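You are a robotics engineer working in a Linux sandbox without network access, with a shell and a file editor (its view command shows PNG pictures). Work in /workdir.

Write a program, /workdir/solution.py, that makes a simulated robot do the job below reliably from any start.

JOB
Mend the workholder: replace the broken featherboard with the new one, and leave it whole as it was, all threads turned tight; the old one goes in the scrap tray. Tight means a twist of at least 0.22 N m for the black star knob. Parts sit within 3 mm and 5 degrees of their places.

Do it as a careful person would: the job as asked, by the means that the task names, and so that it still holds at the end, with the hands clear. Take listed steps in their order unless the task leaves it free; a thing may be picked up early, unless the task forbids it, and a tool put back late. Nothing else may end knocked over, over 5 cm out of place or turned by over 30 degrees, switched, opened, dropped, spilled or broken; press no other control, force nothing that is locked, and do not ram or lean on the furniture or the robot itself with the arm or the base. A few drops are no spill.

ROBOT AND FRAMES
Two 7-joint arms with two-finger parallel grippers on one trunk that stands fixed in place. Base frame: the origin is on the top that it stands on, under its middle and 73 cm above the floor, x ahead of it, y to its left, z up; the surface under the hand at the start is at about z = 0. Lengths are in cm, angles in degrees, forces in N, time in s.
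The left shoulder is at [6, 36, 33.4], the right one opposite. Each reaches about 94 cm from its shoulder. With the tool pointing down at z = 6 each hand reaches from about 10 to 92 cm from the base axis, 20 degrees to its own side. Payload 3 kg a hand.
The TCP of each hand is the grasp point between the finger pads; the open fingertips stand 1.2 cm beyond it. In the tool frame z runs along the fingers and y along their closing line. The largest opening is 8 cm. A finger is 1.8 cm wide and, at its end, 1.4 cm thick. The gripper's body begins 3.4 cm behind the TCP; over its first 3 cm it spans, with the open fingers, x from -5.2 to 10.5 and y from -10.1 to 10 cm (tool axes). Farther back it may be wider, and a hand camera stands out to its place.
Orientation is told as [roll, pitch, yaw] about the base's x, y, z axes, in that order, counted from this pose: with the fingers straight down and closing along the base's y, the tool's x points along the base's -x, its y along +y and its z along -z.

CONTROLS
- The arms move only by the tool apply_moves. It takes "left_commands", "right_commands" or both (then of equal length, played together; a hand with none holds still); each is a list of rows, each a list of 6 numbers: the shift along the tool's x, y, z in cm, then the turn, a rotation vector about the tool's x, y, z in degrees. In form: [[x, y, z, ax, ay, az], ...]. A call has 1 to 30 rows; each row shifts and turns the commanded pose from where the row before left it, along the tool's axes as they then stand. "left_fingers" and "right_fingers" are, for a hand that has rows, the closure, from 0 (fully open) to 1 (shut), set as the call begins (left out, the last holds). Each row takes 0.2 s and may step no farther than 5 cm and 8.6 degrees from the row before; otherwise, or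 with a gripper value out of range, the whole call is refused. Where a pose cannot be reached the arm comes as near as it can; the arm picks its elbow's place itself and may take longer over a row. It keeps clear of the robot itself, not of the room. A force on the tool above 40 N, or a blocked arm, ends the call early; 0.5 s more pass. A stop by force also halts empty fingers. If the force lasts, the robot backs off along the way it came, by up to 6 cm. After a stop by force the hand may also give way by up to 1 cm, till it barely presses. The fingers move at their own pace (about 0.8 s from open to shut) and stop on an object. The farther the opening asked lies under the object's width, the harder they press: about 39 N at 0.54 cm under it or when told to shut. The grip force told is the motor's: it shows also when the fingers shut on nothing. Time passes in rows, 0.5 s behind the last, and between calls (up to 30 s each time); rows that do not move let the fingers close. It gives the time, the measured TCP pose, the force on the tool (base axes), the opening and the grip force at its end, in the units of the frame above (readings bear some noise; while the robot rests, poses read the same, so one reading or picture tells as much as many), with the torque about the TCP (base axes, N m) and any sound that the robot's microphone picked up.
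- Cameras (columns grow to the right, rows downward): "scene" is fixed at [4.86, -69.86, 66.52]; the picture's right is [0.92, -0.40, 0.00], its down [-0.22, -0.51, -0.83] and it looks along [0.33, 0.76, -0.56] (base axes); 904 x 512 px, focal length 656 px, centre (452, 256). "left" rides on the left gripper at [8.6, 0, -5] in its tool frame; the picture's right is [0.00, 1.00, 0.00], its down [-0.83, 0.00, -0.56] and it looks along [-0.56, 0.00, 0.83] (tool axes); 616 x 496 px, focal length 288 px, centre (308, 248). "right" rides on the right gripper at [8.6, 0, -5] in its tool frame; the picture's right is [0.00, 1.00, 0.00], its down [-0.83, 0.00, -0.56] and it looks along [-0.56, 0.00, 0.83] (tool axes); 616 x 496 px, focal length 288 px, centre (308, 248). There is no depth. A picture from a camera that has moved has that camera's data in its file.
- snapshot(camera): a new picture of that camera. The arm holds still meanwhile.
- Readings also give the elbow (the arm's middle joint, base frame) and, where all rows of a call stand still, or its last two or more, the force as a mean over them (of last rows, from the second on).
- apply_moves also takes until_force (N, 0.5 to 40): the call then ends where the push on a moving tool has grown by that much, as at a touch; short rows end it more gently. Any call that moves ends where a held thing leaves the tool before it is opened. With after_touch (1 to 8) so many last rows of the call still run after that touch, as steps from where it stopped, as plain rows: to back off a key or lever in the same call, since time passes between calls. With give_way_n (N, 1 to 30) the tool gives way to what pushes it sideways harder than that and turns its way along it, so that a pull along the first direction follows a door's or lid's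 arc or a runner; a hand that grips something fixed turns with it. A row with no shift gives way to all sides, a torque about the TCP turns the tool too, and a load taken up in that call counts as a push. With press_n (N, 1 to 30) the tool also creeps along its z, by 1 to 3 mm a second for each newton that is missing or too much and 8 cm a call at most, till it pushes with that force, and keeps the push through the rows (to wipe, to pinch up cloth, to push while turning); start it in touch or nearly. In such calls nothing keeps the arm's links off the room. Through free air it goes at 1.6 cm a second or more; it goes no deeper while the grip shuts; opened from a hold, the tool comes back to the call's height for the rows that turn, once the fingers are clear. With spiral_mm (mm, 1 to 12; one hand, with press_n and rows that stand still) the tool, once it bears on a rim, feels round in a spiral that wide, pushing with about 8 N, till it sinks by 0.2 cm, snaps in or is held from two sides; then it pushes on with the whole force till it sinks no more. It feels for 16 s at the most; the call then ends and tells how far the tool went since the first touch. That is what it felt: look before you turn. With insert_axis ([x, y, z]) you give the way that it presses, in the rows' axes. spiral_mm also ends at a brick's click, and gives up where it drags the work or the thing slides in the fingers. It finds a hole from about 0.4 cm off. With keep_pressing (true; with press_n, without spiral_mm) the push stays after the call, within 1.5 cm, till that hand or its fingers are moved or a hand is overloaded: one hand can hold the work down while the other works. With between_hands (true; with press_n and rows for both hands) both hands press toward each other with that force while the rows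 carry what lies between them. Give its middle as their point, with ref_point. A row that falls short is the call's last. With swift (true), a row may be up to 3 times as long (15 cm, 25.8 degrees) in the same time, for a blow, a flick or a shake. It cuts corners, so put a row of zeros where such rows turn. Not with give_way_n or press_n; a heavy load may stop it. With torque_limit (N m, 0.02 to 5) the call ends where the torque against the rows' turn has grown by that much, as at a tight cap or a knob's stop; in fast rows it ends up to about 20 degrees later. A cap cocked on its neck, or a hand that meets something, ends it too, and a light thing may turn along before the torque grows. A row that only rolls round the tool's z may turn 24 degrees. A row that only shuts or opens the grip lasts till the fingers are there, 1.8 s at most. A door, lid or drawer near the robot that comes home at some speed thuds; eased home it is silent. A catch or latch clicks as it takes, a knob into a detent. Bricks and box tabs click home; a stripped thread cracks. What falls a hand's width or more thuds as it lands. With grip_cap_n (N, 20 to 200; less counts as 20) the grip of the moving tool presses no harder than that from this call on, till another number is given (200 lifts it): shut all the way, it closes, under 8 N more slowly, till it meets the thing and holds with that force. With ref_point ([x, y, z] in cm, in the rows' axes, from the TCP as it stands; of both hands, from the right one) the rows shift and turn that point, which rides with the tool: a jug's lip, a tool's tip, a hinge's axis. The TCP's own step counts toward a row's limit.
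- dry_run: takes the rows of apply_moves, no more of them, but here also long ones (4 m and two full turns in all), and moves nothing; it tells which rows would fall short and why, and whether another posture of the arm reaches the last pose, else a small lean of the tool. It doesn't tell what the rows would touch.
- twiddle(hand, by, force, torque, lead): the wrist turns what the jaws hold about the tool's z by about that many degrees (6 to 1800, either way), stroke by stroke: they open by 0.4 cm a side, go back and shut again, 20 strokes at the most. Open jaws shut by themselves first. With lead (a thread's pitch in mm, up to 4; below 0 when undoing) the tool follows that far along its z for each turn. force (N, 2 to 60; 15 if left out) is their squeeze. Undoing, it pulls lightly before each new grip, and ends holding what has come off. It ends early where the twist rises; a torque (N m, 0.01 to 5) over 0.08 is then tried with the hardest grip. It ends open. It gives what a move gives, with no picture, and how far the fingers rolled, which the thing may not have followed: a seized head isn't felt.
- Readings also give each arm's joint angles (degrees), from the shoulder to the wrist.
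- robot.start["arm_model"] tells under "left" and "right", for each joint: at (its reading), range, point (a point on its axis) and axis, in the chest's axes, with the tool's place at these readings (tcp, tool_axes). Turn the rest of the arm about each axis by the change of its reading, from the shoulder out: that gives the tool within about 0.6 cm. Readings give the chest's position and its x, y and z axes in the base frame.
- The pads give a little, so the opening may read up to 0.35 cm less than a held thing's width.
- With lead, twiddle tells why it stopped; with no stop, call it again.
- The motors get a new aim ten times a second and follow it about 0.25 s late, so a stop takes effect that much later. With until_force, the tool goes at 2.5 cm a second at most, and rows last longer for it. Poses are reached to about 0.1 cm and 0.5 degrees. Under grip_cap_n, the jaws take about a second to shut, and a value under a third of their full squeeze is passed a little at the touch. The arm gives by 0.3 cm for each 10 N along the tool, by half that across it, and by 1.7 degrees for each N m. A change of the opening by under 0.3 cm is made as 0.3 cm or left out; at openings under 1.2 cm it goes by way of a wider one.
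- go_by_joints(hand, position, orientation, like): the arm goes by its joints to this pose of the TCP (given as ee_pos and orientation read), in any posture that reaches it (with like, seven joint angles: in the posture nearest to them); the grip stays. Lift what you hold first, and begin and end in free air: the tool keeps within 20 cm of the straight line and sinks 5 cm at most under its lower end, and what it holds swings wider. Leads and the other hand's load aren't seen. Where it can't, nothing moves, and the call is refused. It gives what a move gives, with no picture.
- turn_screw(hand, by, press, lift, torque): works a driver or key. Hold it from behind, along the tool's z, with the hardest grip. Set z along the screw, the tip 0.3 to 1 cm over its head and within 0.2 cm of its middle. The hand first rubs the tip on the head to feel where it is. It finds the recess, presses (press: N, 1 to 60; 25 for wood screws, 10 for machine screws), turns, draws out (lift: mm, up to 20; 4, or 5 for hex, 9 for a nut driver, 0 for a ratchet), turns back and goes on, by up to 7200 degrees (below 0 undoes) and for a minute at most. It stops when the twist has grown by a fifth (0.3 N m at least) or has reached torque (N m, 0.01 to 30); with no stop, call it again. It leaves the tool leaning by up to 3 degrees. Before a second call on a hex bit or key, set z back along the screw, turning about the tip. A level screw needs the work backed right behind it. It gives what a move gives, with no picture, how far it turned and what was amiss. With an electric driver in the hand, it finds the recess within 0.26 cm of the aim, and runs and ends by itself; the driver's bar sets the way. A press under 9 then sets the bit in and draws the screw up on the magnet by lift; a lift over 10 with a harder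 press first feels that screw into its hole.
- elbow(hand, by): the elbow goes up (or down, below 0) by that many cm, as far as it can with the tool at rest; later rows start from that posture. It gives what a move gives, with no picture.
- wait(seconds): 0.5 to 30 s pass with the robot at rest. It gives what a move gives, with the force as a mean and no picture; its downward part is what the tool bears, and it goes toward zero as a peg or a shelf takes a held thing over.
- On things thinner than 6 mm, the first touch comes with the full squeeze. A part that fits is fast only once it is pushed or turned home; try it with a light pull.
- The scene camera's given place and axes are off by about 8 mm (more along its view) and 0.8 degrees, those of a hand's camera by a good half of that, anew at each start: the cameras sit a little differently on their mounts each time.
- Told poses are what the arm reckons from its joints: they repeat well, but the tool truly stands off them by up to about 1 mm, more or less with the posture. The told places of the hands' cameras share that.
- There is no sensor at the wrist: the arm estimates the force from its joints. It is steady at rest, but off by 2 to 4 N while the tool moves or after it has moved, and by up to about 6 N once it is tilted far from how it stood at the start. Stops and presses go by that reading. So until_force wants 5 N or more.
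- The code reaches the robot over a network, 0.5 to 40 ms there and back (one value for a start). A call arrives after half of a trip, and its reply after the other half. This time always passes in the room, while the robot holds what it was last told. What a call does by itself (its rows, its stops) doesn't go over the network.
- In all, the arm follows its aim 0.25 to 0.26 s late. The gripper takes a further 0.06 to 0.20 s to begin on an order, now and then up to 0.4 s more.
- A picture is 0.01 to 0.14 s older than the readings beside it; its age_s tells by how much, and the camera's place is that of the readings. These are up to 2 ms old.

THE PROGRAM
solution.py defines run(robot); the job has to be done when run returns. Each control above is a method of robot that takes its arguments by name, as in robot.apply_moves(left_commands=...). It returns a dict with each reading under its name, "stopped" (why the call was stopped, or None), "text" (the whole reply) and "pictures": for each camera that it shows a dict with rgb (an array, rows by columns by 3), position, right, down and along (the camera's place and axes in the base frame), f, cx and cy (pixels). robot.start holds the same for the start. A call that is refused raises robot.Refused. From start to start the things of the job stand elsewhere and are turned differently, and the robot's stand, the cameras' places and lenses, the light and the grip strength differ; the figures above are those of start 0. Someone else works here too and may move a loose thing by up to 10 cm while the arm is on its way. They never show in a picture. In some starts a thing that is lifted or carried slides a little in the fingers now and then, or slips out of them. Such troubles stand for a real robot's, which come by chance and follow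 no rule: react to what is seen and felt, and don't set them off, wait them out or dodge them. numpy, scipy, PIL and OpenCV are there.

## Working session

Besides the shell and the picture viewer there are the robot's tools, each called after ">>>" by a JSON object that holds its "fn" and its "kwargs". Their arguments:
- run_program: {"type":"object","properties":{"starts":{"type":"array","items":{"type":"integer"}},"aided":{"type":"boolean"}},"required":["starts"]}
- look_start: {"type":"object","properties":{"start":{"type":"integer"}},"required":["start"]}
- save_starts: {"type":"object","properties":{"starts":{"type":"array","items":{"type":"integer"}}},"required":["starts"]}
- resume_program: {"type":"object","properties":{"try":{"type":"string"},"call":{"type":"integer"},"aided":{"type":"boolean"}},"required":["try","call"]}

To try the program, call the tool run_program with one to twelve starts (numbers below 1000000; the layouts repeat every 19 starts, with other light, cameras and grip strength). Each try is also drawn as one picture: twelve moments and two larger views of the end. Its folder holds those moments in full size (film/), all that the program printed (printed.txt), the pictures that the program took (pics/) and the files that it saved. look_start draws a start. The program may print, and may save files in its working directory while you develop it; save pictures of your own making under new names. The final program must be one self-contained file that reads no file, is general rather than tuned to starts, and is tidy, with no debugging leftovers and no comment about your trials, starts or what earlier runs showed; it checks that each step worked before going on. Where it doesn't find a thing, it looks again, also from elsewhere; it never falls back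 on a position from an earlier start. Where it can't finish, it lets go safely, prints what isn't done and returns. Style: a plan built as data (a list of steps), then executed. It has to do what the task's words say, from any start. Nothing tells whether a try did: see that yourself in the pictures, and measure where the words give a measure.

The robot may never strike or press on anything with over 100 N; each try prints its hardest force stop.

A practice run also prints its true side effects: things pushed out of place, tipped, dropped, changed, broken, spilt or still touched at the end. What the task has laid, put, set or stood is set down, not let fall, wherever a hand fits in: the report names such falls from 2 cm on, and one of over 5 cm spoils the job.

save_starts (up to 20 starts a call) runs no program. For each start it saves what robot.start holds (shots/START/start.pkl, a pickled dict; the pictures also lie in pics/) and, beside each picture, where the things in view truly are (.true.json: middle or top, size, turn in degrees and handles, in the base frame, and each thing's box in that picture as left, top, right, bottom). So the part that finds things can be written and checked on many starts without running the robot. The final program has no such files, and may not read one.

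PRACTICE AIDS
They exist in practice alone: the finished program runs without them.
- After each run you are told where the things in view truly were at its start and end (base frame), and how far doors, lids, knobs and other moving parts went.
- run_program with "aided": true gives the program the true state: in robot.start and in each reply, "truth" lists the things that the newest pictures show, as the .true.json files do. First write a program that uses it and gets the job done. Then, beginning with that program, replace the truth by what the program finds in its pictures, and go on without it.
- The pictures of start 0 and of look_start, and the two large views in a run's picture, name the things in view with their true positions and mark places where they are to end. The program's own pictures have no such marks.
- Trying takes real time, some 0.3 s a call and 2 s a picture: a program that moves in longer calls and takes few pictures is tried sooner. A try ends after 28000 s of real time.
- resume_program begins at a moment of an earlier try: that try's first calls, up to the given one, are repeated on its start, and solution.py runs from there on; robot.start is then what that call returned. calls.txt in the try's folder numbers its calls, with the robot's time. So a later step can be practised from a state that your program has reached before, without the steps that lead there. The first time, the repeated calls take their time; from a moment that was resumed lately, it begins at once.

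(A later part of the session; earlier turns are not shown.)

```bash
cd /workdir; cat dev/src/a_geometry.py dev/src/c_arm.py
```

```text
"""Mend the workholder: swap the broken featherboard for the new one.

Lengths are in cm, angles in degrees and forces in N. A pose is a 4 x 4 matrix.
A part's own frame lies on its underside, midway between its holes, with x toward
the feathers. The workholder's frame lies on the table, midway between the studs.
"""
import itertools
from dataclasses import dataclass
from functools import cached_property

import cv2
import numpy as np
from scipy.optimize import least_squares
from scipy.spatial.transform import Rotation


# ---------------------------------------------------------------- geometry

def pose(x=0.0, y=0.0, z=0.0, yaw=0.0, pitch=0.0, roll=0.0):
    result = np.eye(4)
    result[:3, :3] = Rotation.from_euler("xyz", (roll, pitch, yaw), degrees=True).as_matrix()
    result[:3, 3] = x, y, z
    return result


def twists(steps):
    """Poses from rows of a shift and a rotation vector."""
    steps = np.asarray(steps, float)
    result = np.tile(np.eye(4), steps.shape[:-1] + (1, 1))
    result[..., :3, :3] = Rotation.from_rotvec(steps[..., 3:], degrees=True).as_matrix()
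    result[..., :3, 3] = steps[..., :3]
    return result


def step_between(start, end):
    """The shift and the rotation vector that lead from start to end, in start's axes."""
    step = inverse(start) @ end
    return np.r_[step[:3, 3], Rotation.from_matrix(step[:3, :3]).as_rotvec(degrees=True)]


def inverse(frame):
    return np.linalg.inv(frame)


def placed(frame, points):
    return np.asarray(points) @ frame[:3, :3].T + frame[:3, 3]


def shifted(frame, x=0.0, y=0.0, z=0.0):
    return pose(x, y, z) @ frame


def turned(frame, pivot, yaw, z=0.0):
    """A pose turned about the upright line through pivot, and raised."""
    return pose(*pivot[:2], z, yaw) @ pose(*-np.asarray(pivot[:2])) @ frame


def placed_at_each(frames, points):
    return points @ frames[:, :3, :3].transpose(0, 2, 1) + frames[:, None, :3, 3]


def grid(*ranges):
    return np.array(list(itertools.product(*ranges)), float)


def span(reach, step):
    return np.arange(-reach, reach + step / 2, step)


def disc(centre, radius, step):
    """Points on the table within radius of centre."""
    points = grid(span(radius, step), span(radius, step))
    return at_height(points[length(points) <= radius + 1e-6] + centre[:2], 0)


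def length(vectors):
    return np.linalg.norm(vectors, axis=-1)


def unit(vectors):
    return vectors / length(vectors)[..., None]


def heading(vector):
    return np.degrees(np.arctan2(vector[..., 1], vector[..., 0]))


def corner(side, other, opposite):
    """The angle between two sides of a triangle."""
    return np.degrees(np.arccos(np.clip((side ** 2 + other ** 2 - opposite ** 2) / (2 * side * other), -1, 1)))


def wrapped(angle, period=360.0):
    return (angle + period / 2) % period - period / 2


def lean(frame):
    """The angle between a frame's z and straight up."""
    return np.degrees(np.arccos(np.clip(frame[..., 2, 2], -1, 1)))


def apart(first, second):
    """The level distance between two poses."""
    return float(np.linalg.norm(first[:2, 3] - second[:2, 3]))


def rectangle(x0, x1, y0, y1):
    return np.array([(x0, y0), (x1, y0), (x1, y1), (x0, y1)], float)


def circle(radius, x=0.0, y=0.0, count=24, ripple=0.0):
    """A round outline, or with a ripple a six-pointed star."""
    angle = np.arange(count) * 2 * np.pi / count
    reach = radius + ripple * np.cos(6 * angle)
    return np.c_[x + reach * np.cos(angle), y + reach * np.sin(angle)]


def along_outline(outline, spacing):
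    """Points, tangents and outward normals round an anticlockwise outline."""
    points, tangents = [], []
    for start, end in zip(outline, np.roll(outline, -1, axis=0)):
        count = int(np.ceil(np.linalg.norm(end - start) / spacing))
        points.extend(start + (end - start) * (i + 0.5) / count for i in range(count))
        tangents.extend([unit(end - start)] * count)
    tangents = np.array(tangents)
    return np.array(points), tangents, tangents[:, ::-1] * (1, -1)


def at_height(points, z):
    return np.c_[points, np.full(len(points), float(z))]


def block(outline, low, high):
    """A convex prism as rows (normal, offset); inside, normal . point + offset < 0."""
    points, _, normals = along_outline(outline, 1e9)
    sides = np.c_[at_height(normals, 0), -(normals * points).sum(1)]
    return np.vstack([sides, (0, 0, 1, -high), (0, 0, -1, low)])


def blocks_at(frame, blocks):
    back = inverse(frame)
    return [planes @ back for planes in blocks]


def clearance(points, blocks):
    """How far the points keep outside the blocks; below 0 one of them cuts into one."""
    columns = np.vstack([points.T, np.ones(len(points))])
    return min((planes @ columns).max(0).min() for planes in blocks)


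def first_hit(rays, blocks):
    """How many times its length each ray from the origin runs before it meets a block."""
    columns = rays.reshape(-1, 3).T
    depth = np.full(columns.shape[1], 1e4)
    for planes in blocks:
        rate = planes[:, :3] @ columns + 1e-9
        reach = -planes[:, 3:] / rate
        enter = np.where(rate < 0, reach, 0).max(0)
        leave = np.where(rate > 0, reach, np.inf).min(0)
        depth = np.where(leave > np.maximum(enter, 0), np.minimum(depth, enter), depth)
    return depth.reshape(rays.shape[:-1])


class Ground:
    """The height of whatever stands on the table round a centre."""
    SKY = 1e4

    def __init__(self, blocks, centre, reach, cell=0.2):
        self.corner, self.cell = centre[:2] - reach, cell
        x, y = np.meshgrid(span(reach, cell), span(reach, cell), indexing="ij")
        rays = np.dstack([x, y, np.full(x.shape, -self.SKY)])
        depth = first_hit(rays, blocks_at(inverse(pose(*centre[:2], self.SKY)), blocks))
        self.heights = np.maximum(self.SKY * (1 - depth), 0).astype(np.float32)

    def cells(self, points):
        cells = np.clip((points[..., :2] - self.corner) / self.cell + 0.5, 0, len(self.heights) - 1).astype(int)
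        return cells[..., 0], cells[..., 1]

    def under(self, points):
        return self.heights[self.cells(points)]

    def lift_for(self, points):
        """How far each set of points has to rise to rest on the ground."""
        return (self.under(points) - points[..., 2]).max(-1)

    def room_round(self, points):
        """How much bare table lies round each set of points."""
        room = cv2.distanceTransform((self.heights < 0.1).astype(np.uint8), cv2.DIST_L2, 5)
        return self.cell * room[self.cells(points)].min(-1)


# ---------------------------------------------------------------- shapes

class Shape:
    """What the cameras and the planner know of a rigid thing."""

    def __init__(self):
        self.edges = np.zeros((0, 4, 3))   # point, tangent, normals of the two faces
        self.skin = np.zeros((0, 2, 3))    # point, normal: where its colour shows
        self.blocks = []

    def line(self, outline, z, up=1, spacing=0.5, walled=False):
        """Adds an edge that runs round an outline on a face, or round the face."""
        points, tangents, normals = along_outline(outline, spacing)
        cap = np.tile((0.0, 0.0, up), (len(points), 1))
        wall = at_height(normals, 0) if walled else cap
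        edges = np.stack([at_height(points, z), at_height(tangents, 0), cap, wall], 1)
        self.edges = np.concatenate([self.edges, edges])
        return self

    def paint(self, points, normals):
        skin = np.stack(np.broadcast_arrays(points, np.asarray(normals, float)), 1)
        self.skin = np.concatenate([self.skin, skin])
        return self

    def prism(self, outline, low, high, spacing=0.5, core=None, painted=None):
        """Adds a prism; core is a convex stand-in for its outline, painted its coloured line."""
        self.line(outline, high, 1, spacing, True).line(outline, low, -1, spacing, True)
        self.blocks.append(block(outline if core is None else core, low, high))
        if painted is not None:
            points, _, _ = along_outline(painted, 4 * spacing)
            self.paint(at_height(points, high), (0, 0, 1)).paint(at_height(points, low), (0, 0, -1))
        return self

    def holes(self, places, radius, low, high):
        for x in places:
            rim = circle(radius, x, count=12)
            self.line(rim, high).line(rim, low, -1)
        return self

    def add(self, other, frame):
        """Takes in another shape, placed at frame."""
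        edges, skin = other.edges @ frame[:3, :3].T, other.skin @ frame[:3, :3].T
        edges[:, 0] += frame[:3, 3]
        skin[:, 0] += frame[:3, 3]
        self.edges = np.concatenate([self.edges, edges])
        self.skin = np.concatenate([self.skin, skin])
        self.blocks += blocks_at(frame, other.blocks)
        return self

    def points(self, frame):
        return placed(frame, self.edges[:, 0])


STUDS = (-4.0, 4.0)
STUD_TOP = 8.35
PITCH = 0.125
TRAY_FLOOR = 0.4


def board_shape():
    outline = np.array([(-6.5, -2.7), (10.65, -2.7), (13.35, 2.7), (-6.5, 2.7)])
    shape = Shape().prism(outline, 0, 1.4, painted=rectangle(-5.7, 6.0, -1.7, 1.7))
    return shape.holes(STUDS, 0.45, 0, 1.4)


def spacer_shape():
    shape = Shape().prism(rectangle(-6, 6, -2, 2), 0, 2, painted=rectangle(-5.3, 5.3, -1.2, 1.2))
    return shape.holes(STUDS, 0.45, 0, 2)


def washer_shape():
    shape = Shape().prism(circle(1.4), 0, 0.8, core=circle(1.45, count=8), painted=circle(1, count=10))
    points, _, normals = along_outline(circle(1.4, count=10), 1)
    return shape.paint(at_height(points, 0.4), at_height(normals, 0)).holes([0], 0.5, 0, 0.8)


def knob_shape():
    star = circle(1.79, count=48, ripple=0.3)
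    shape = Shape().prism(star, 1.38, 2.7, core=circle(2.15, count=6), painted=circle(1.2, count=12))
    hub = circle(1.1, count=20)
    shape.line(hub, 0, -1, walled=True).blocks.append(block(circle(1.1, count=8), 0, 1.38))
    points, _, normals = along_outline(circle(1.6, count=10), 2)
    return shape.paint(at_height(points, 2.05), at_height(normals, 0))


def plate_shape():
    shape = Shape().prism(rectangle(-9, 16, -6, 6), 0, 1.8, 0.7, painted=rectangle(-8.3, 15.3, -5.7, 5.4))
    shape.line(rectangle(5.5, 11.55, -5.42, -3.6), 1.8, spacing=0.4)
    for x, y in itertools.product((-7.5, 14.53), (-4.5, 4.5)):
        shape.line(circle(0.4, x, y, 10), 1.8)
    return shape


def tray_shape():
    shape = Shape().prism(rectangle(-12, 12, -5.5, 5.5), 0, 3, 0.8)
    walls = ((-12, 12, -5.5, -5.2), (-12, 12, 5.2, 5.5), (-12, -11.7, -5.5, 5.5), (11.7, 12, -5.5, 5.5))
    shape.blocks = [block(rectangle(*wall), 0, 3) for wall in walls]
    shape.blocks.append(block(rectangle(-12, 12, -5.5, 5.5), 0, TRAY_FLOOR))
    floor, _, _ = along_outline(rectangle(-10.5, 10.5, -4, 4), 2)
    return shape.paint(at_height(floor, 2), (0, 0, 1))


def leaflet_shape():
    """A card tent, of which only the printed face is matched."""
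    face = Shape().line(rectangle(-21, 21, 0, 29.7), 0, spacing=1.5)
    face.paint(grid((-20.4, -10, 0, 10, 20.4), (1, 6, 13, 20, 24), [0]), (0, 0, 1))
    shape = Shape().add(face, pose(0, -9.65, roll=63.2))
    tent = block(np.array([(-9.65, 0), (9.65, 0), (3.75, 26.5)]), -21, 21)
    shape.blocks = blocks_at(pose(yaw=90, roll=90), [tent])
    return shape


@dataclass(eq=False)
class Kind:
    """A sort of thing: its shape, its colour and its symmetry."""
    shape: Shape
    red: tuple              # range of log(red / green)
    blue: tuple             # range of log(blue / green)
    light: tuple            # range of log(brightness / that of the surroundings)
    period: float = 360.0   # the turn about z that leaves it as it was
    rolls: tuple = (0,)     # the turns about x at which it can lie
    tipping: float = 70.0   # the lean from which it still tips toward upright

    @cached_property
    def size(self):
        """How far it reaches from its origin."""
        return float(np.linalg.norm(self.shape.edges[:, 0, :2], axis=1).max())

    @cached_property
    def middle(self):
        points = self.shape.edges[:, 0]
        return (points.min(0) + points.max(0)) / 2

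    @cached_property
    def rests(self):
        """Its poses when it lies on the table in each way that it can."""
        frames = [pose(roll=roll) for roll in self.rolls]
        return [shifted(frame, z=-self.shape.points(frame)[:, 2].min()) for frame in frames]


ANY = (-9.0, 9.0)
BOARD_ROLLS = (0, 180, 90, -90)
PLATE = Kind(plate_shape(), (-0.3, 0.08), (-0.45, -0.1), ANY)
LEAFLET = Kind(leaflet_shape(), (0.0, 0.2), (-0.25, 0.0), (-0.15, 9.0))
TRAY = Kind(tray_shape(), (0.45, 1.6), (-0.45, 0.0), ANY, 180)
NEW_BOARD = Kind(board_shape(), (-0.05, 0.3), (-0.5, 0.0), (0.15, 9.0), 360, BOARD_ROLLS)
OLD_BOARD = Kind(board_shape(), (0.15, 0.55), (-0.55, -0.1), (-9.0, 0.4), 360, BOARD_ROLLS)
ORANGE_BOARD = Kind(board_shape(), (0.5, 1.6), (-1.6, -0.3), ANY, 360, BOARD_ROLLS)
SPACER = Kind(spacer_shape(), (0.36, 0.75), (-0.55, -0.15), (-9.0, 0.2), 180, (0, 90), 58)
WASHER = Kind(washer_shape(), (0.15, 1.2), (-3.0, -0.6), ANY, 0, (0, 90))
KNOB = Kind(knob_shape(), (-0.05, 0.32), (-0.33, 0.1), (-9.0, -0.15), 60, (0, 60, 90, 180), 108)
ASSEMBLY = Kind(Shape().add(PLATE.shape, pose()).add(ORANGE_BOARD.shape, pose(z=5.2)), ANY, ANY, ANY)


# ---------------------------------------------------------------- the arms

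DOWN = pose(pitch=180)     # the tool with its fingers straight down
WRIST_BACK = 20.7          # the wrist's centre lies this far behind the TCP
WRIST_SIDE = 8.8           # and this far toward the shoulder
UPPER_ARM = 32.7           # from the shoulder to the elbow
FOREARM = 39.3             # from the elbow to the wrist's centre
KINKS = (14.6, 12.1)       # the angles between these two lines and the axes of their links
MIDDLE_ROLL = -45.0        # the middle of the last joint's range
SLOP = 0.3                 # how far the tool may stay behind its aim


class Trouble(Exception):
    """Something did not go as planned; the step may be tried again."""


def body_points():
    """Points on the gripper's body, its camera and the wrist, in tool axes."""
    layers = [at_height(grid(np.linspace(-5.2, 4, 7), np.linspace(-10.1, 10.1, 15)), -4.1),
              at_height(grid(np.linspace(5, 10.5, 5), (-2.5, 0, 2.5)), -3.4)]
    for z in (-7, -11):
        layers.append(at_height(along_outline(rectangle(-5.2, 4, -10.1, 10.1), 2.5)[0], z))
        layers.append(at_height(rectangle(6, 10.5, -2.5, 2.5), z))
    return np.vstack(layers + [at_height(circle(9, count=14), z) for z in (-14, -20, -26, -32)])


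def finger_points(opening):
    thickness = ((1.2, 1.4), (0.4, 1.6), (-0.5, 1.9), (-1.5, 2.5), (-2.8, 2.8))
    return np.array([(x, side * (opening / 2 + share * thick), z) for z, thick in thickness
                     for x in (-0.9, 0, 0.9) for share in (0, 0.5, 1) for side in (-1, 1)])


BODY = body_points()


def camera_of(picture):
    frame = pose(*picture["position"])
    frame[:3, :3] = Rotation.from_matrix(np.c_[picture["right"], picture["down"], picture["along"]]).as_matrix()
    return frame


def line_to(start, goal, stride, turn=7.5):
    """Poses on the straight way to the goal, at most a stride and a turn apart."""
    step = step_between(start, goal)
    count = int(np.ceil(max(np.linalg.norm(step[:3]) / stride, np.linalg.norm(step[3:]) / turn, 1e-6)))
    return [start @ twists(step * (i + 1) / count) for i in range(count)]


class Arm:
    """One arm with its hand and camera. The aim is the pose that it was last told."""

    def __init__(self, robot, side):
        self.robot, self.side, self.reply = robot, side, robot.start
        self.sense = 1 if side == "left" else -1
        self.model = robot.start["arm_model"][side]
        self.pivots = np.add(robot.start["chest position"], self.model["point"])
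        self.shoulder = self.pivots[1]
        self.aim = self.home = self.tool
        self.lens = inverse(self.tool) @ camera_of(robot.start["pictures"][side])
        self.mount = np.eye(4)
        self.calibrated = False
        self.part = None       # what the hand holds
        self.grasp = None      # its pose in tool axes
        self.pinch = 0.0       # and the opening at which it was gripped
        self.stopover = None   # places on the table for it, if it has to be taken anew on its way
        self.balked = []       # the places that the hand has failed to reach

    def read(self, name):
        return np.array(self.reply[f"{self.side}_{name}"], float)

    @property
    def tool(self):
        roll, pitch, yaw = self.read("orientation")
        return pose(*self.read("ee_pos"), yaw, pitch, roll) @ DOWN

    @property
    def opening(self):
        return float(self.read("grip_width"))

    @property
    def joints(self):
        return self.read("joint angles")

    def polar(self, point):
        """The level distance and the bearing of a point from the shoulder."""
        offset = point[..., :2] - self.shoulder[:2]
        return length(offset), heading(offset)

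    def tool_at(self, radius, bearing, z, roll, tilt=0.0):
        """The tool's pose from its place round the shoulder, its roll, and its tilt toward the shoulder."""
        return (pose(*self.shoulder[:2], z, bearing) @ pose(radius, pitch=tilt)
                @ pose(yaw=self.sense * roll) @ DOWN)

    def lookout(self, swing=0.0, roll=0.0, tilt=22.0):
        """A pose high over the table in front of the arm's base; as it is, also the place to rest."""
        bearing = self.polar(self.home[:3, 3])[1] - self.sense * swing
        return self.tool_at(44 - WRIST_BACK * np.sin(np.radians(tilt)), bearing, 56, roll, tilt)

    def posture(self, tool):
        """Roughly the joint angles for a pose with the elbow straight up, and the wrist's place."""
        ahead = tool[..., :3, 2]
        wrist = tool[..., :3, 3] - WRIST_BACK * ahead - self.shoulder
        pitch = np.arcsin((unit(wrist[..., :2]) * ahead[..., :2]).sum(-1))
        out, up = length(wrist[..., :2]) - WRIST_SIDE * np.cos(pitch), wrist[..., 2] - WRIST_SIDE * np.sin(pitch)
        distance, slope = np.hypot(out, up), np.degrees(np.arctan2(out, up))
        upper = slope - corner(distance, UPPER_ARM, FOREARM) - KINKS[0]
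        lower = slope + corner(distance, FOREARM, UPPER_ARM) + KINKS[1]
        tilt = unit(np.cross((0, 0, -1), ahead) + 1e-12) * (180 - lean(tool))[..., None]
        yaw = heading(Rotation.from_rotvec(-tilt, degrees=True).apply(-tool[..., :3, 0]))
        roll = MIDDLE_ROLL + wrapped(self.sense * (yaw - heading(wrist)) - MIDDLE_ROLL)
        joints = (-self.sense * heading(wrist), upper, 0, lower - upper, 0, 180 - lower - np.degrees(pitch), roll)
        return np.stack(np.broadcast_arrays(*joints), -1), wrist

    def strain(self, tool):
        """0 where the arm reaches with ease; 1 where it meets a limit or the trunk, or its elbow juts out."""
        joints, wrist = self.posture(tool)
        swing, upper, _, fold, _, bend, roll = np.moveaxis(joints, -1, 0)
        outward = unit(wrist[..., :2])
        along = np.clip(-outward @ self.shoulder[:2], 0, length(wrist[..., :2]))
        trunk = length(self.shoulder[:2] + along[..., None] * outward)
        jut = UPPER_ARM * np.sin(np.radians(np.maximum(-upper, 0))) * np.sin(np.radians(swing))
        limits = ((fold - 165) / 12, (74 - fold) / 26, (-2 - bend) / 22, (np.abs(roll - MIDDLE_ROLL) - 105) / 45,
                  (np.abs(swing) - 100) / 30, (12 - trunk) / 8, (jut - 7) / 5)
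        return np.maximum(np.max(limits, axis=0), 0)

    def tools_at(self, joints):
        """The tool's poses for rows of joint angles."""
        tools = np.eye(4)
        for pivot, axis, turns in zip(self.pivots, self.model["axis"], (joints - self.model["at"]).T):
            frames = twists(np.outer(turns, np.r_[0, 0, 0, axis]))
            frames[:, :3, 3] = pivot - frames[:, :3, :3] @ pivot
            tools = tools @ frames
        return tools @ self.home

    def joints_for(self, tool, like=None):
        """The joint angles for a pose, near the given ones or else with the elbow up or a little inward."""
        def misses(joints):
            miss = step_between(tool, self.tools_at(joints[None])[0])
            return np.r_[miss[:3], miss[3:] / 3, (joints - like) / 300]

        if like is None:
            like = self.posture(tool)[0]
            like[4] = 4 * max(like[3] - 170, 0)
        limits = np.transpose(self.model["range"]) + ((1,), (-1,))
        return least_squares(misses, np.clip(like, *limits), bounds=limits, ftol=1e-3).x

    def call(self, control, **arguments):
        """Uses a control of this arm; gives why it stopped, or an empty string."""
        self.reply = getattr(self.robot, control)(hand=self.side, **arguments)
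        self.aim = self.tool
        return self.reply["stopped"] or ""

    def follow(self, path, **options):
        """Moves through the poses; gives why it stopped, or an empty string."""
        for first in range(0, len(path), 30):
            poses = [self.aim] + list(path[first:first + 30])
            rows = [np.round(step_between(a, b), 5).tolist() for a, b in zip(poses, poses[1:])]
            self.reply = self.robot.apply_moves(**{f"{self.side}_commands": rows}, **options)
            stopped = self.reply["stopped"] or ("out of reach" if "out of reach" in self.reply["text"] else "")
            if "on the row's line" in stopped:
                way = unit(poses[-1][:3, 3] - poses[0][:3, 3] + 1e-9)
                self.aim = shifted(poses[0], *way * ((self.tool - poses[0])[:3, 3] @ way))
            elif stopped or "press_n" in options:
                self.aim = self.tool
            else:
                self.aim = poses[-1]
            if stopped:
                return stopped
        return ""

    def glide(self, goal, stride=2.0, **options):
        return self.follow(line_to(self.aim, goal, stride), **options)

    def fingers(self, opening):
        self.follow([self.aim], **{f"{self.side}_fingers": float(np.clip(1 - opening / 8, 0, 1))})

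    def press(self, force, path=None, **options):
        """Pushes straight down with a force, at rest or along a path."""
        return self.follow(path or [self.aim] * 10, press_n=force, insert_axis=(-self.aim[2, :3]).tolist(), **options)

    def swing(self, goal, joints):
        """Goes to a pose by the joints, or if that is refused along the same way; gives why it stopped."""
        roll, pitch, yaw = Rotation.from_matrix((goal @ DOWN)[:3, :3]).as_euler("xyz", degrees=True).tolist()
        try:
            stopped = self.call("go_by_joints", position=goal[:3, 3].tolist(), orientation=[roll, pitch, yaw],
                                like=joints.tolist())
        except self.robot.Refused:
            corners = [self.aim, *self.tools_at(np.linspace(self.joints, joints, 7))[1:-1], goal]
            return self.follow([tool for leg in zip(corners, corners[1:]) for tool in line_to(*leg, 3)])
        self.aim = self.aim if stopped else goal
        return stopped

    def settle(self):
        """In free air, lets the reading correct the aim; gives by about how much that was off."""
        miss = step_between(self.aim, self.tool)
        off = max(length(miss[:3]), length(miss[3:]) / 6)
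        self.aim = self.aim @ twists(miss * (0.4 if off < SLOP else 1))
        return off

    def look(self, blocks=(), with_part=True):
        """A view from the hand's camera, in which the fingers and the blocks hide what lies behind."""
        picture = self.robot.snapshot(camera=self.side)["pictures"][self.side]
        told = camera_of(picture)
        view = View(picture, told @ self.mount)
        view.tool = told @ inverse(self.lens)
        view.own = self.in_the_way(view.tool, with_part)
        return view.veil(view.own + list(blocks))

    def share_in_sight(self, tool, points, blocks):
        """The share of the points that the camera would see from this pose."""
        camera = tool @ self.lens
        rays = placed(inverse(camera), points)
        picture = self.robot.start["pictures"][self.side]
        framed = (np.abs(rays[:, :2]) * picture["f"] < 0.93 * rays[:, 2:] * (picture["cx"], picture["cy"])).all(1)
        blocks = blocks_at(inverse(camera), blocks + self.in_the_way(tool))
        return float((framed & (first_hit(rays, blocks) > 0.95)).mean())

    def in_the_way(self, tool, with_part=True):
        """The blocks of the fingers and of what they hold, as far as they hide things from the camera."""
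        blocks = [block(rectangle(-1.3, 1.3, *sorted((side * self.opening / 2, side * 14))), -4, 1.4)
                  for side in (-1, 1)]
        if self.part and with_part:
            blocks += blocks_at(self.grasp, self.part.kind.shape.blocks)
        return blocks_at(tool, blocks)
```

```bash
cd /workdir; cat dev/src/d_scene.py
```

```text
# ---------------------------------------------------------------- the things of the job

HOVER = 13.5               # height of the TCP between moves, clear of the whole stack
LOWEST_OVER_STUDS = 3.97   # any lower, and the gripper's body meets the studs
LEVEL = 4.0                # the lean up to which a part lies level
NO_WAY = 100.0             # the cost of what cannot be done

STUD_BLOCKS = [block(rectangle(x - 0.8, x + 0.8, -0.8, 0.8), 0, STUD_TOP) for x in STUDS]
FULL_STACK = [block(rectangle(-6.5, 13.4, -2.7, 2.7), 0, 6.6), block(rectangle(-6.2, 6.2, -2.2, 2.2), 0, 10.1)]
TRUNK = [block(circle(5, count=8), 0, 100)]
WALLS = [block(rectangle(-200, -57, -200, 200), 0, 100), block(rectangle(-200, 200, 38, 200), 0, 100)]
TABLE = [block(circle(300, count=4), -50, 0)]


@dataclass(eq=False)
class Thing:
    """Something on the table, with its pose as last seen."""
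    name: str
    kind: Kind
    frame: np.ndarray = None
    on_studs: bool = False

    @property
    def middle(self):
        return placed(self.frame, self.kind.middle)

    def blocks(self):
        return [] if self.frame is None else blocks_at(self.frame, self.kind.shape.blocks)


@dataclass(eq=False)
class Part(Thing):
    """A part of the workholder, and how the fingers take it."""
    seat: np.ndarray = None   # its place in the workholder's frame
    waist: float = 0.0        # height of the middle of the gripped faces
    hold: float = 0.0         # height of the TCP in the plain grip
    turns: int = 2            # how many ways round it can be gripped
    shifts: tuple = (0.0,)    # where along its x it can be gripped
    fussy: bool = False       # whether it goes on the studs only in a plain grip
    berth: np.ndarray = None  # the place on the table that is kept free for it
    dropped: bool = False     # whether it came to its place by a fall

    def width(self, grasp):
        return float(np.ptp(self.kind.shape.points(grasp)[:, 1]))

    @cached_property
    def grips(self):
        """The poses that the tool can have in the part's frame, and their costs: 0 for a plain grip."""
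        pinches = [(0.0, pose(yaw=360 * turn / self.turns)) for turn in range(self.turns)]
        if self.kind is KNOB:
            pinches += [(1.5, frame @ pose(yaw=30)) for _, frame in pinches]
        elif self.kind is not WASHER:
            pinches += [(1.5, frame @ pose(roll=90)) for _, frame in pinches]
        tilts = [(0.01 * abs(tilt), pose(pitch=180 + tilt)) for tilt in range(-180, 180, 15)]
        depths = [(3 * abs(back), pose(z=self.waist - self.hold - back)) for back in (0, 0.3, 0.65, 1, -0.6)]
        spots = [(0.4 * abs(x), pose(x, z=self.waist)) for x in self.shifts]
        ways = list(itertools.product(spots, pinches, tilts, depths))
        return (np.array([np.linalg.multi_dot([frame for _, frame in way]) for way in ways]),
                np.array([sum(cost for cost, _ in way) for way in ways]))


@dataclass(eq=False)
class Hold:
    """A way to take a part: with which arm, and the part's pose in its tool's axes."""
    cost: float
    arm: Arm
    grasp: np.ndarray
    plain: bool


def make_parts():
    board = dict(waist=0.7, shifts=(0.0, 2.0, 4.0, 7.0, -2.0, -4.0))
    parts = [
        Part("broken featherboard", OLD_BOARD, seat=pose(z=1.8), hold=1.75, **board),
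        Part("new featherboard", NEW_BOARD, seat=pose(z=1.8), hold=1.75, fussy=True, **board),
        Part("spacer", SPACER, seat=pose(z=3.2), waist=1.0, hold=1.6, shifts=(0.0, 3.0, -3.0)),
        Part("orange featherboard", ORANGE_BOARD, seat=pose(z=5.2), hold=1.4, **board),
    ]
    for end, x in zip(("rear", "front"), STUDS):
        parts.append(Part(f"{end} washer", WASHER, seat=pose(x, z=6.6), waist=0.4, hold=1.35, turns=24))
        parts.append(Part(f"{end} knob", KNOB, seat=pose(x, z=7.4), waist=2.05, hold=2.2, turns=6, fussy=True))
    for part in parts:
        part.on_studs = part.kind is not NEW_BOARD
    return {part.name: part for part in parts}


def hovering(tool):
    return shifted(tool, z=max(HOVER - tool[2, 3], 2.0))


def by_cost(options):
    return sorted(options, key=lambda option: option[0])


def cheapest(options, extra):
    """The option for which its own cost, listed with it in rising order, plus extra is least."""
    best = (NO_WAY, None)
    for cost, option in options:
        if cost >= best[0]:
            break
        best = min(best, (cost + extra(option), option), key=lambda pair: pair[0])
    return best


class Scene:
    """Where everything is, and where the hands can go."""

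    def __init__(self, arms):
        self.arms = arms
        self.plate = Thing("workholder", PLATE)
        self.leaflet = Thing("leaflet", LEAFLET)
        self.tray = Thing("scrap tray", TRAY)
        self.parts = make_parts()
        self.clutter = []      # blocks where something unknown was felt
        self.measurer = None   # the arm that last measured the workholder; the arms disagree a little

    def seat(self, part):
        return self.plate.frame @ part.seat

    def locate(self, thing, frame):
        """Notes where a thing is; what is on the studs goes with the workholder."""
        if thing is self.plate:
            for part in self.parts.values():
                if part.on_studs:
                    part.frame = frame @ (part.seat if part.frame is None else inverse(thing.frame) @ part.frame)
        elif thing.kind.period == 180 and thing.frame is not None and frame[:, 0] @ thing.frame[:, 0] < 0:
            frame = frame @ pose(yaw=180)
        thing.frame = frame

    def in_place(self, part):
        return part.on_studs and part.frame[2, 3] < part.seat[2, 3] + 0.3

    def in_tray(self, part):
        points = part.kind.shape.points(inverse(self.tray.frame) @ part.frame)
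        return bool((np.abs(points) < (12.2, 5.7, 3.0)).all())

    def blocks(self, but=None, workholder=True):
        """The blocks of everything on the table, but for one thing and perhaps the workholder."""
        left_out = [but] + [arm.part for arm in self.arms]
        things = [self.leaflet, self.tray] + [part for part in self.parts.values() if workholder or not part.on_studs]
        blocks = [planes for thing in things if thing not in left_out for planes in thing.blocks()]
        if workholder and self.plate.frame is not None and but is not self.plate:
            blocks += self.plate.blocks() + blocks_at(self.plate.frame, STUD_BLOCKS)
        return blocks

    def twins(self, thing):
        """Where the other things of the same shape are."""
        return [other.middle for other in self.parts.values()
                if other.kind.size == thing.kind.size and other is not thing and other.frame is not None]

    def fall(self, part, frame):
        """How far the part would drop from this pose."""
        ground = Ground(self.blocks(part), frame[:3, 3], 15)
        return -float(ground.lift_for(part.kind.shape.points(frame)))

    def bounds(self, arm):
        """What of the robot itself and of the bench's corner an arm has to keep away from."""
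        blocks = TRUNK + ([] if self.plate.frame is None else blocks_at(self.plate.frame, WALLS))
        for other in self.arms:
            blocks.append(block(circle(10.3, *other.shoulder[:2], 12), 0, 45))
            if arm and other is not arm:
                blocks.append(block(circle(12.5, *other.shoulder[:2], 12), 22, 70))
                blocks.append(block(circle(14, *other.lookout()[:2, 3], 8), 52, 100))
        return blocks

    @staticmethod
    def hindrance(arm, tool, opening, blocks, lowest=0.1):
        """The cost of having the hand at a pose and on the way to it: 0 if easy, NO_WAY if it cannot be."""
        way = np.array([tool, hovering(tool), tool @ pose(z=-3)])
        strain = arm.strain(way[:2]).max()
        fingers = placed(tool, finger_points(opening))
        if strain > 1 or fingers[:, 2].min() < lowest:
            return NO_WAY
        body = placed_at_each(way, BODY).reshape(-1, 3)
        body_gap, finger_gap = min(clearance(body, blocks), body[:, 2].min()), clearance(fingers, blocks)
        if body_gap < 0.2 or finger_gap < -0.3:
            return NO_WAY
        balked = sum(np.linalg.norm(place - tool[:2, 3]) < 4 for place in arm.balked)
        return 4 * strain ** 2 + 2 * max(0, 2 - body_gap) + 6 * max(0, 0.6 - finger_gap) + 5 * balked

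    def holds(self, part, frame, on_studs, margin=5.0):
        """The ways to take the part at frame that cost at most a margin more than the best, in order."""
        tools, odd = part.grips
        placings = frame @ tools
        slant, skew = 180 - lean(placings), np.degrees(np.arcsin(np.clip(np.abs(placings[:, 2, 1]), 0, 1)))
        backward = (part.kind.period == 360) & (tools[:, 0, 0] > 0)
        costs = odd + 0.14 * slant + 0.1 * skew + 0.7 * backward
        usable = (odd == 0) if on_studs else (slant < 53) & (skew < 12 + 2 * part.kind.size)
        blocks = {arm: self.blocks(part, not on_studs) + self.bounds(arm) for arm in self.arms}
        holds, best = [], NO_WAY
        for i in sorted(np.flatnonzero(usable), key=costs.__getitem__):
            if costs[i] > best + margin:
                break
            if clearance(placed(tools[i], BODY), part.kind.shape.blocks) < 0.3:
                continue
            grasp = inverse(tools[i])
            for arm in self.arms:
                cost = costs[i] + 2 * (not arm.calibrated) + 0.5 * (arm is not self.measurer)
                cost += self.hindrance(arm, placings[i], part.width(grasp) + 1.2, blocks[arm])
                if cost < NO_WAY:
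                    holds.append(Hold(cost, arm, grasp, odd[i] == 0))
                    best = min(best, cost)
        return sorted(holds, key=lambda hold: hold.cost)

    def lies_ready(self, part):
        """Whether a part lies upright on the table, where it is easy to take."""
        flat = lean(part.frame) < LEVEL and part.frame[2, 3] < TRAY_FLOOR / 2
        return flat and any(hold.plain and hold.cost < 2 for hold in self.holds(part, part.frame, False, 2))

    def places(self, part, target, rest=np.eye(4)):
        """The poses at which the part may end on the studs, in the tray or on the table, with their costs."""
        if target == "studs":
            yaws = np.arange(0, 360, part.kind.period or 15)
            return [(2.0 * (part.kind is SPACER and yaw > 0), self.seat(part) @ pose(yaw=yaw)) for yaw in yaws]
        if target == "tray":
            return [(abs(x), self.tray.frame @ pose(x, yaw=yaw) @ pose(-part.kind.middle[0], z=TRAY_FLOOR) @ lying)
                    for x in (0, 0.8, -0.8) for yaw in (0, 180) for lying in part.kind.rests[:2]]
        yaws = np.arange(0, 360, 30) if lean(rest) > LEVEL or part.kind.size > 5 else np.arange(0, 360, 60)
        spots = grid(span(42, 2) + 3, np.arange(-32, 25, 2), [0], [0], [0], yaws)
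        spots = spots[length(spots[:, :2] - (3, 0)) < 43]
        frames = self.plate.frame @ twists(spots) @ rest
        in_reach = np.any([np.abs(arm.polar(frames[:, :3, 3])[0] - 53) < 22 for arm in self.arms], axis=0)
        points = placed_at_each(frames, part.kind.shape.edges[::7, 0])
        kept = [planes for other in self.parts.values() if other.on_studs and other is not part
                and other.berth is not None for planes in blocks_at(other.berth, other.kind.shape.blocks)]
        ground = Ground(self.blocks(part) + self.bounds(None) + self.clutter + kept, self.plate.middle, 60, 0.6)
        room = ground.room_round(points)
        costs = (0.06 * length(spots[:, :2]) + 0.3 * np.abs(np.sin(np.radians(spots[:, 5])))
                 + 0.1 * np.maximum(spots[:, 1], 0) + 0.6 * np.maximum(5 + 0.4 * points[0, :, 2].max() - room, 0))
        usable = in_reach & (room > 3) & (points[..., 0].min(1) > 8)
        return [(costs[i], frames[i]) for i in np.argsort(costs) if usable[i]]

    def berth(self, arm, part, grasp, target, places):
        """The best of the places for a part held with this grasp: (cost, place)."""
        blocks = self.blocks(part, target != "studs") + self.bounds(arm)
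        if target != "studs":
            blocks += blocks_at(self.plate.frame, FULL_STACK)
        opening = part.width(grasp) + (0.7 if target == "tray" else 1.2)
        if not places:
            return NO_WAY, None
        costs, frames = (np.array(column) for column in zip(*places))
        tools = frames @ inverse(grasp)
        strain = arm.strain(tools)
        usable = np.flatnonzero((strain < 1) & (lean(tools) > 100))
        least = costs + 4 * strain ** 2
        cost, best = cheapest(((least[i], i) for i in usable[np.argsort(least[usable])]),
                              lambda i: costs[i] - least[i] + self.hindrance(arm, tools[i], opening, blocks, -0.7))
        return (cost, frames[best]) if cost < NO_WAY / 2 else (NO_WAY, None)

    def reserve(self, parts):
        """Keeps a place on the table for each part, so that the small ones leave room for the large."""
        for part in sorted(parts, key=lambda part: -part.kind.size):
            places = self.places(part, "table")
            hold = self.direct(part, self.holds(part, part.frame, True), "table", places)[1]
            part.berth = hold and self.berth(hold.arm, part, hold.grasp, "table", places)[1]

    def direct(self, part, holds, target, places):
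        """The best of the holds for taking the part straight to one of the places: (cost, hold)."""
        options = [(hold.cost, hold) for hold in holds if hold.plain or not (part.fussy and target == "studs")]
        return cheapest(options, lambda hold: self.berth(hold.arm, part, hold.grasp, target, places)[0])

    def route(self, part, target):
        """The hold to take the part with, and the places to put it down at on the way, if that is needed."""
        tipped = lean(part.frame)
        toppled = tipped > LEVEL and not part.on_studs
        if toppled and target != "tray":
            return self.righting(part)
        holds, places = self.holds(part, part.frame, part.on_studs), self.places(part, target)
        cost, hold = self.direct(part, holds, target, places)
        if target == "table" or cost < 7 + 5 * toppled:
            return hold, None
        if toppled and tipped < 180 - LEVEL:
            return (hold, None) if hold else self.righting(part)

        def by_way_of(frame):
            first = self.direct(part, holds[:6], "table", [(0.0, frame)])[0]
            return first if first >= NO_WAY else first + self.direct(
                part, self.holds(part, frame, False, 1.5), target, places)[0]

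        rest = part.kind.rests[int(tipped > 90)]
        longer, stopover = cheapest(self.places(part, "table", rest)[:4500:23], by_way_of)
        if longer + 3 < cost:
            return self.direct(part, holds[:6], "table", [(0.0, stopover)])[1], [(0.0, stopover)]
        return hold, None

    def righting(self, part):
        """The hold and the places on the table that leave a toppled part most nearly upright."""
        tools = np.array([pose(pitch=pitch, roll=roll) @ DOWN for pitch, roll in grid(span(75, 2.5), span(40, 5))])
        body = placed_at_each(tools, BODY)[..., 2].min(1)
        options = []
        for hold in self.holds(part, part.frame, False, 14):
            frames = tools @ hold.grasp
            underside = placed_at_each(frames, part.kind.shape.edges[::3, 0])[..., 2].min(1)
            fingers = placed_at_each(tools, finger_points(part.width(hold.grasp) + 1.2))[..., 2].min(1)
            floor = np.minimum(underside, fingers)
            left = lean(frames) if 180 in part.kind.rolls else 90 - np.abs(90 - lean(frames))
            costs = 0.3 * left + 0.1 * (180 - lean(tools)) + 2 * np.maximum(2 + floor - body, 0)
            undecided = (left > part.kind.tipping) & (left < 180 - LEVEL)
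            costs += NO_WAY * ((body < floor + 0.5) | (fingers < underside - 0.6) | (lean(tools) < 102) | undecided)
            best = costs.argmin()
            if costs[best] < NO_WAY:
                options.append((hold.cost + costs[best], (hold, shifted(frames[best], z=-floor[best]))))
        for _, (hold, rest) in by_cost(options)[:12]:
            places = self.places(part, "table", shifted(rest, *-rest[:2, 3]))
            if self.berth(hold.arm, part, hold.grasp, "table", places)[1] is not None:
                return hold, places
        return None, None

    def viewpoint(self, arm, thing, wish):
        """A pose near the wished one from which the hand's camera sees the thing well: (cost, pose)."""
        hiding = self.blocks(thing, workholder=thing is not self.plate)
        blocks = self.blocks() + self.bounds(arm)
        points = thing.kind.shape.points(thing.frame)
        points = points[points[:, 2] > points[:, 2].mean() - 0.01][::3]
        aside = (0, 5, -5, 10, -10, 17, -17)
        moves = grid(aside, aside, (0, 6, 14), (0, 40, -40, 90, -90, 180))
        costs = 0.1 * np.linalg.norm(moves[:, :3], axis=1) + 0.01 * np.abs(moves[:, 3])
        options = ((costs[i], shifted(turned(wish, wish[:3, 3], moves[i, 3]), *moves[i, :3]))
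                   for i in np.argsort(costs))

        def extra(tool):
            cost = self.hindrance(arm, tool, arm.opening, blocks)
            return cost if cost >= NO_WAY else cost + 10 * max(0, 0.75 - arm.share_in_sight(tool, points, hiding))

        return cheapest(options, extra)

    def crossing(self, arm, goal):
        """The lowest clear way to a goal by the joints: the poses where it begins and ends, and the last angles."""
        blocks = self.blocks() + self.bounds(arm) + TABLE
        points = np.vstack([BODY, finger_points(arm.opening)])
        if arm.part:
            points = np.vstack([points, arm.part.kind.shape.points(arm.grasp)])
        wanted = min(min(clearance(placed(tool, points), blocks) for tool in (arm.aim, goal)) - 0.3, 2.0)
        options = []
        for height in (0, HOVER, 17, 22, 30, 38):
            start, end = (shifted(tool, z=max(height - tool[2, 3], 0)) for tool in (arm.aim, goal))
            first, last = arm.joints_for(start, arm.joints) if height > arm.aim[2, 3] else arm.joints, arm.joints_for(end)
            gap = clearance(placed_at_each(arm.tools_at(np.linspace(first, last, 40)), points).reshape(-1, 3), blocks)
            options.append((max(wanted - gap, 0) + 0.01 * height, (start, end, last)))
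            if gap >= wanted:
                break
        return by_cost(options)[0][1]
```

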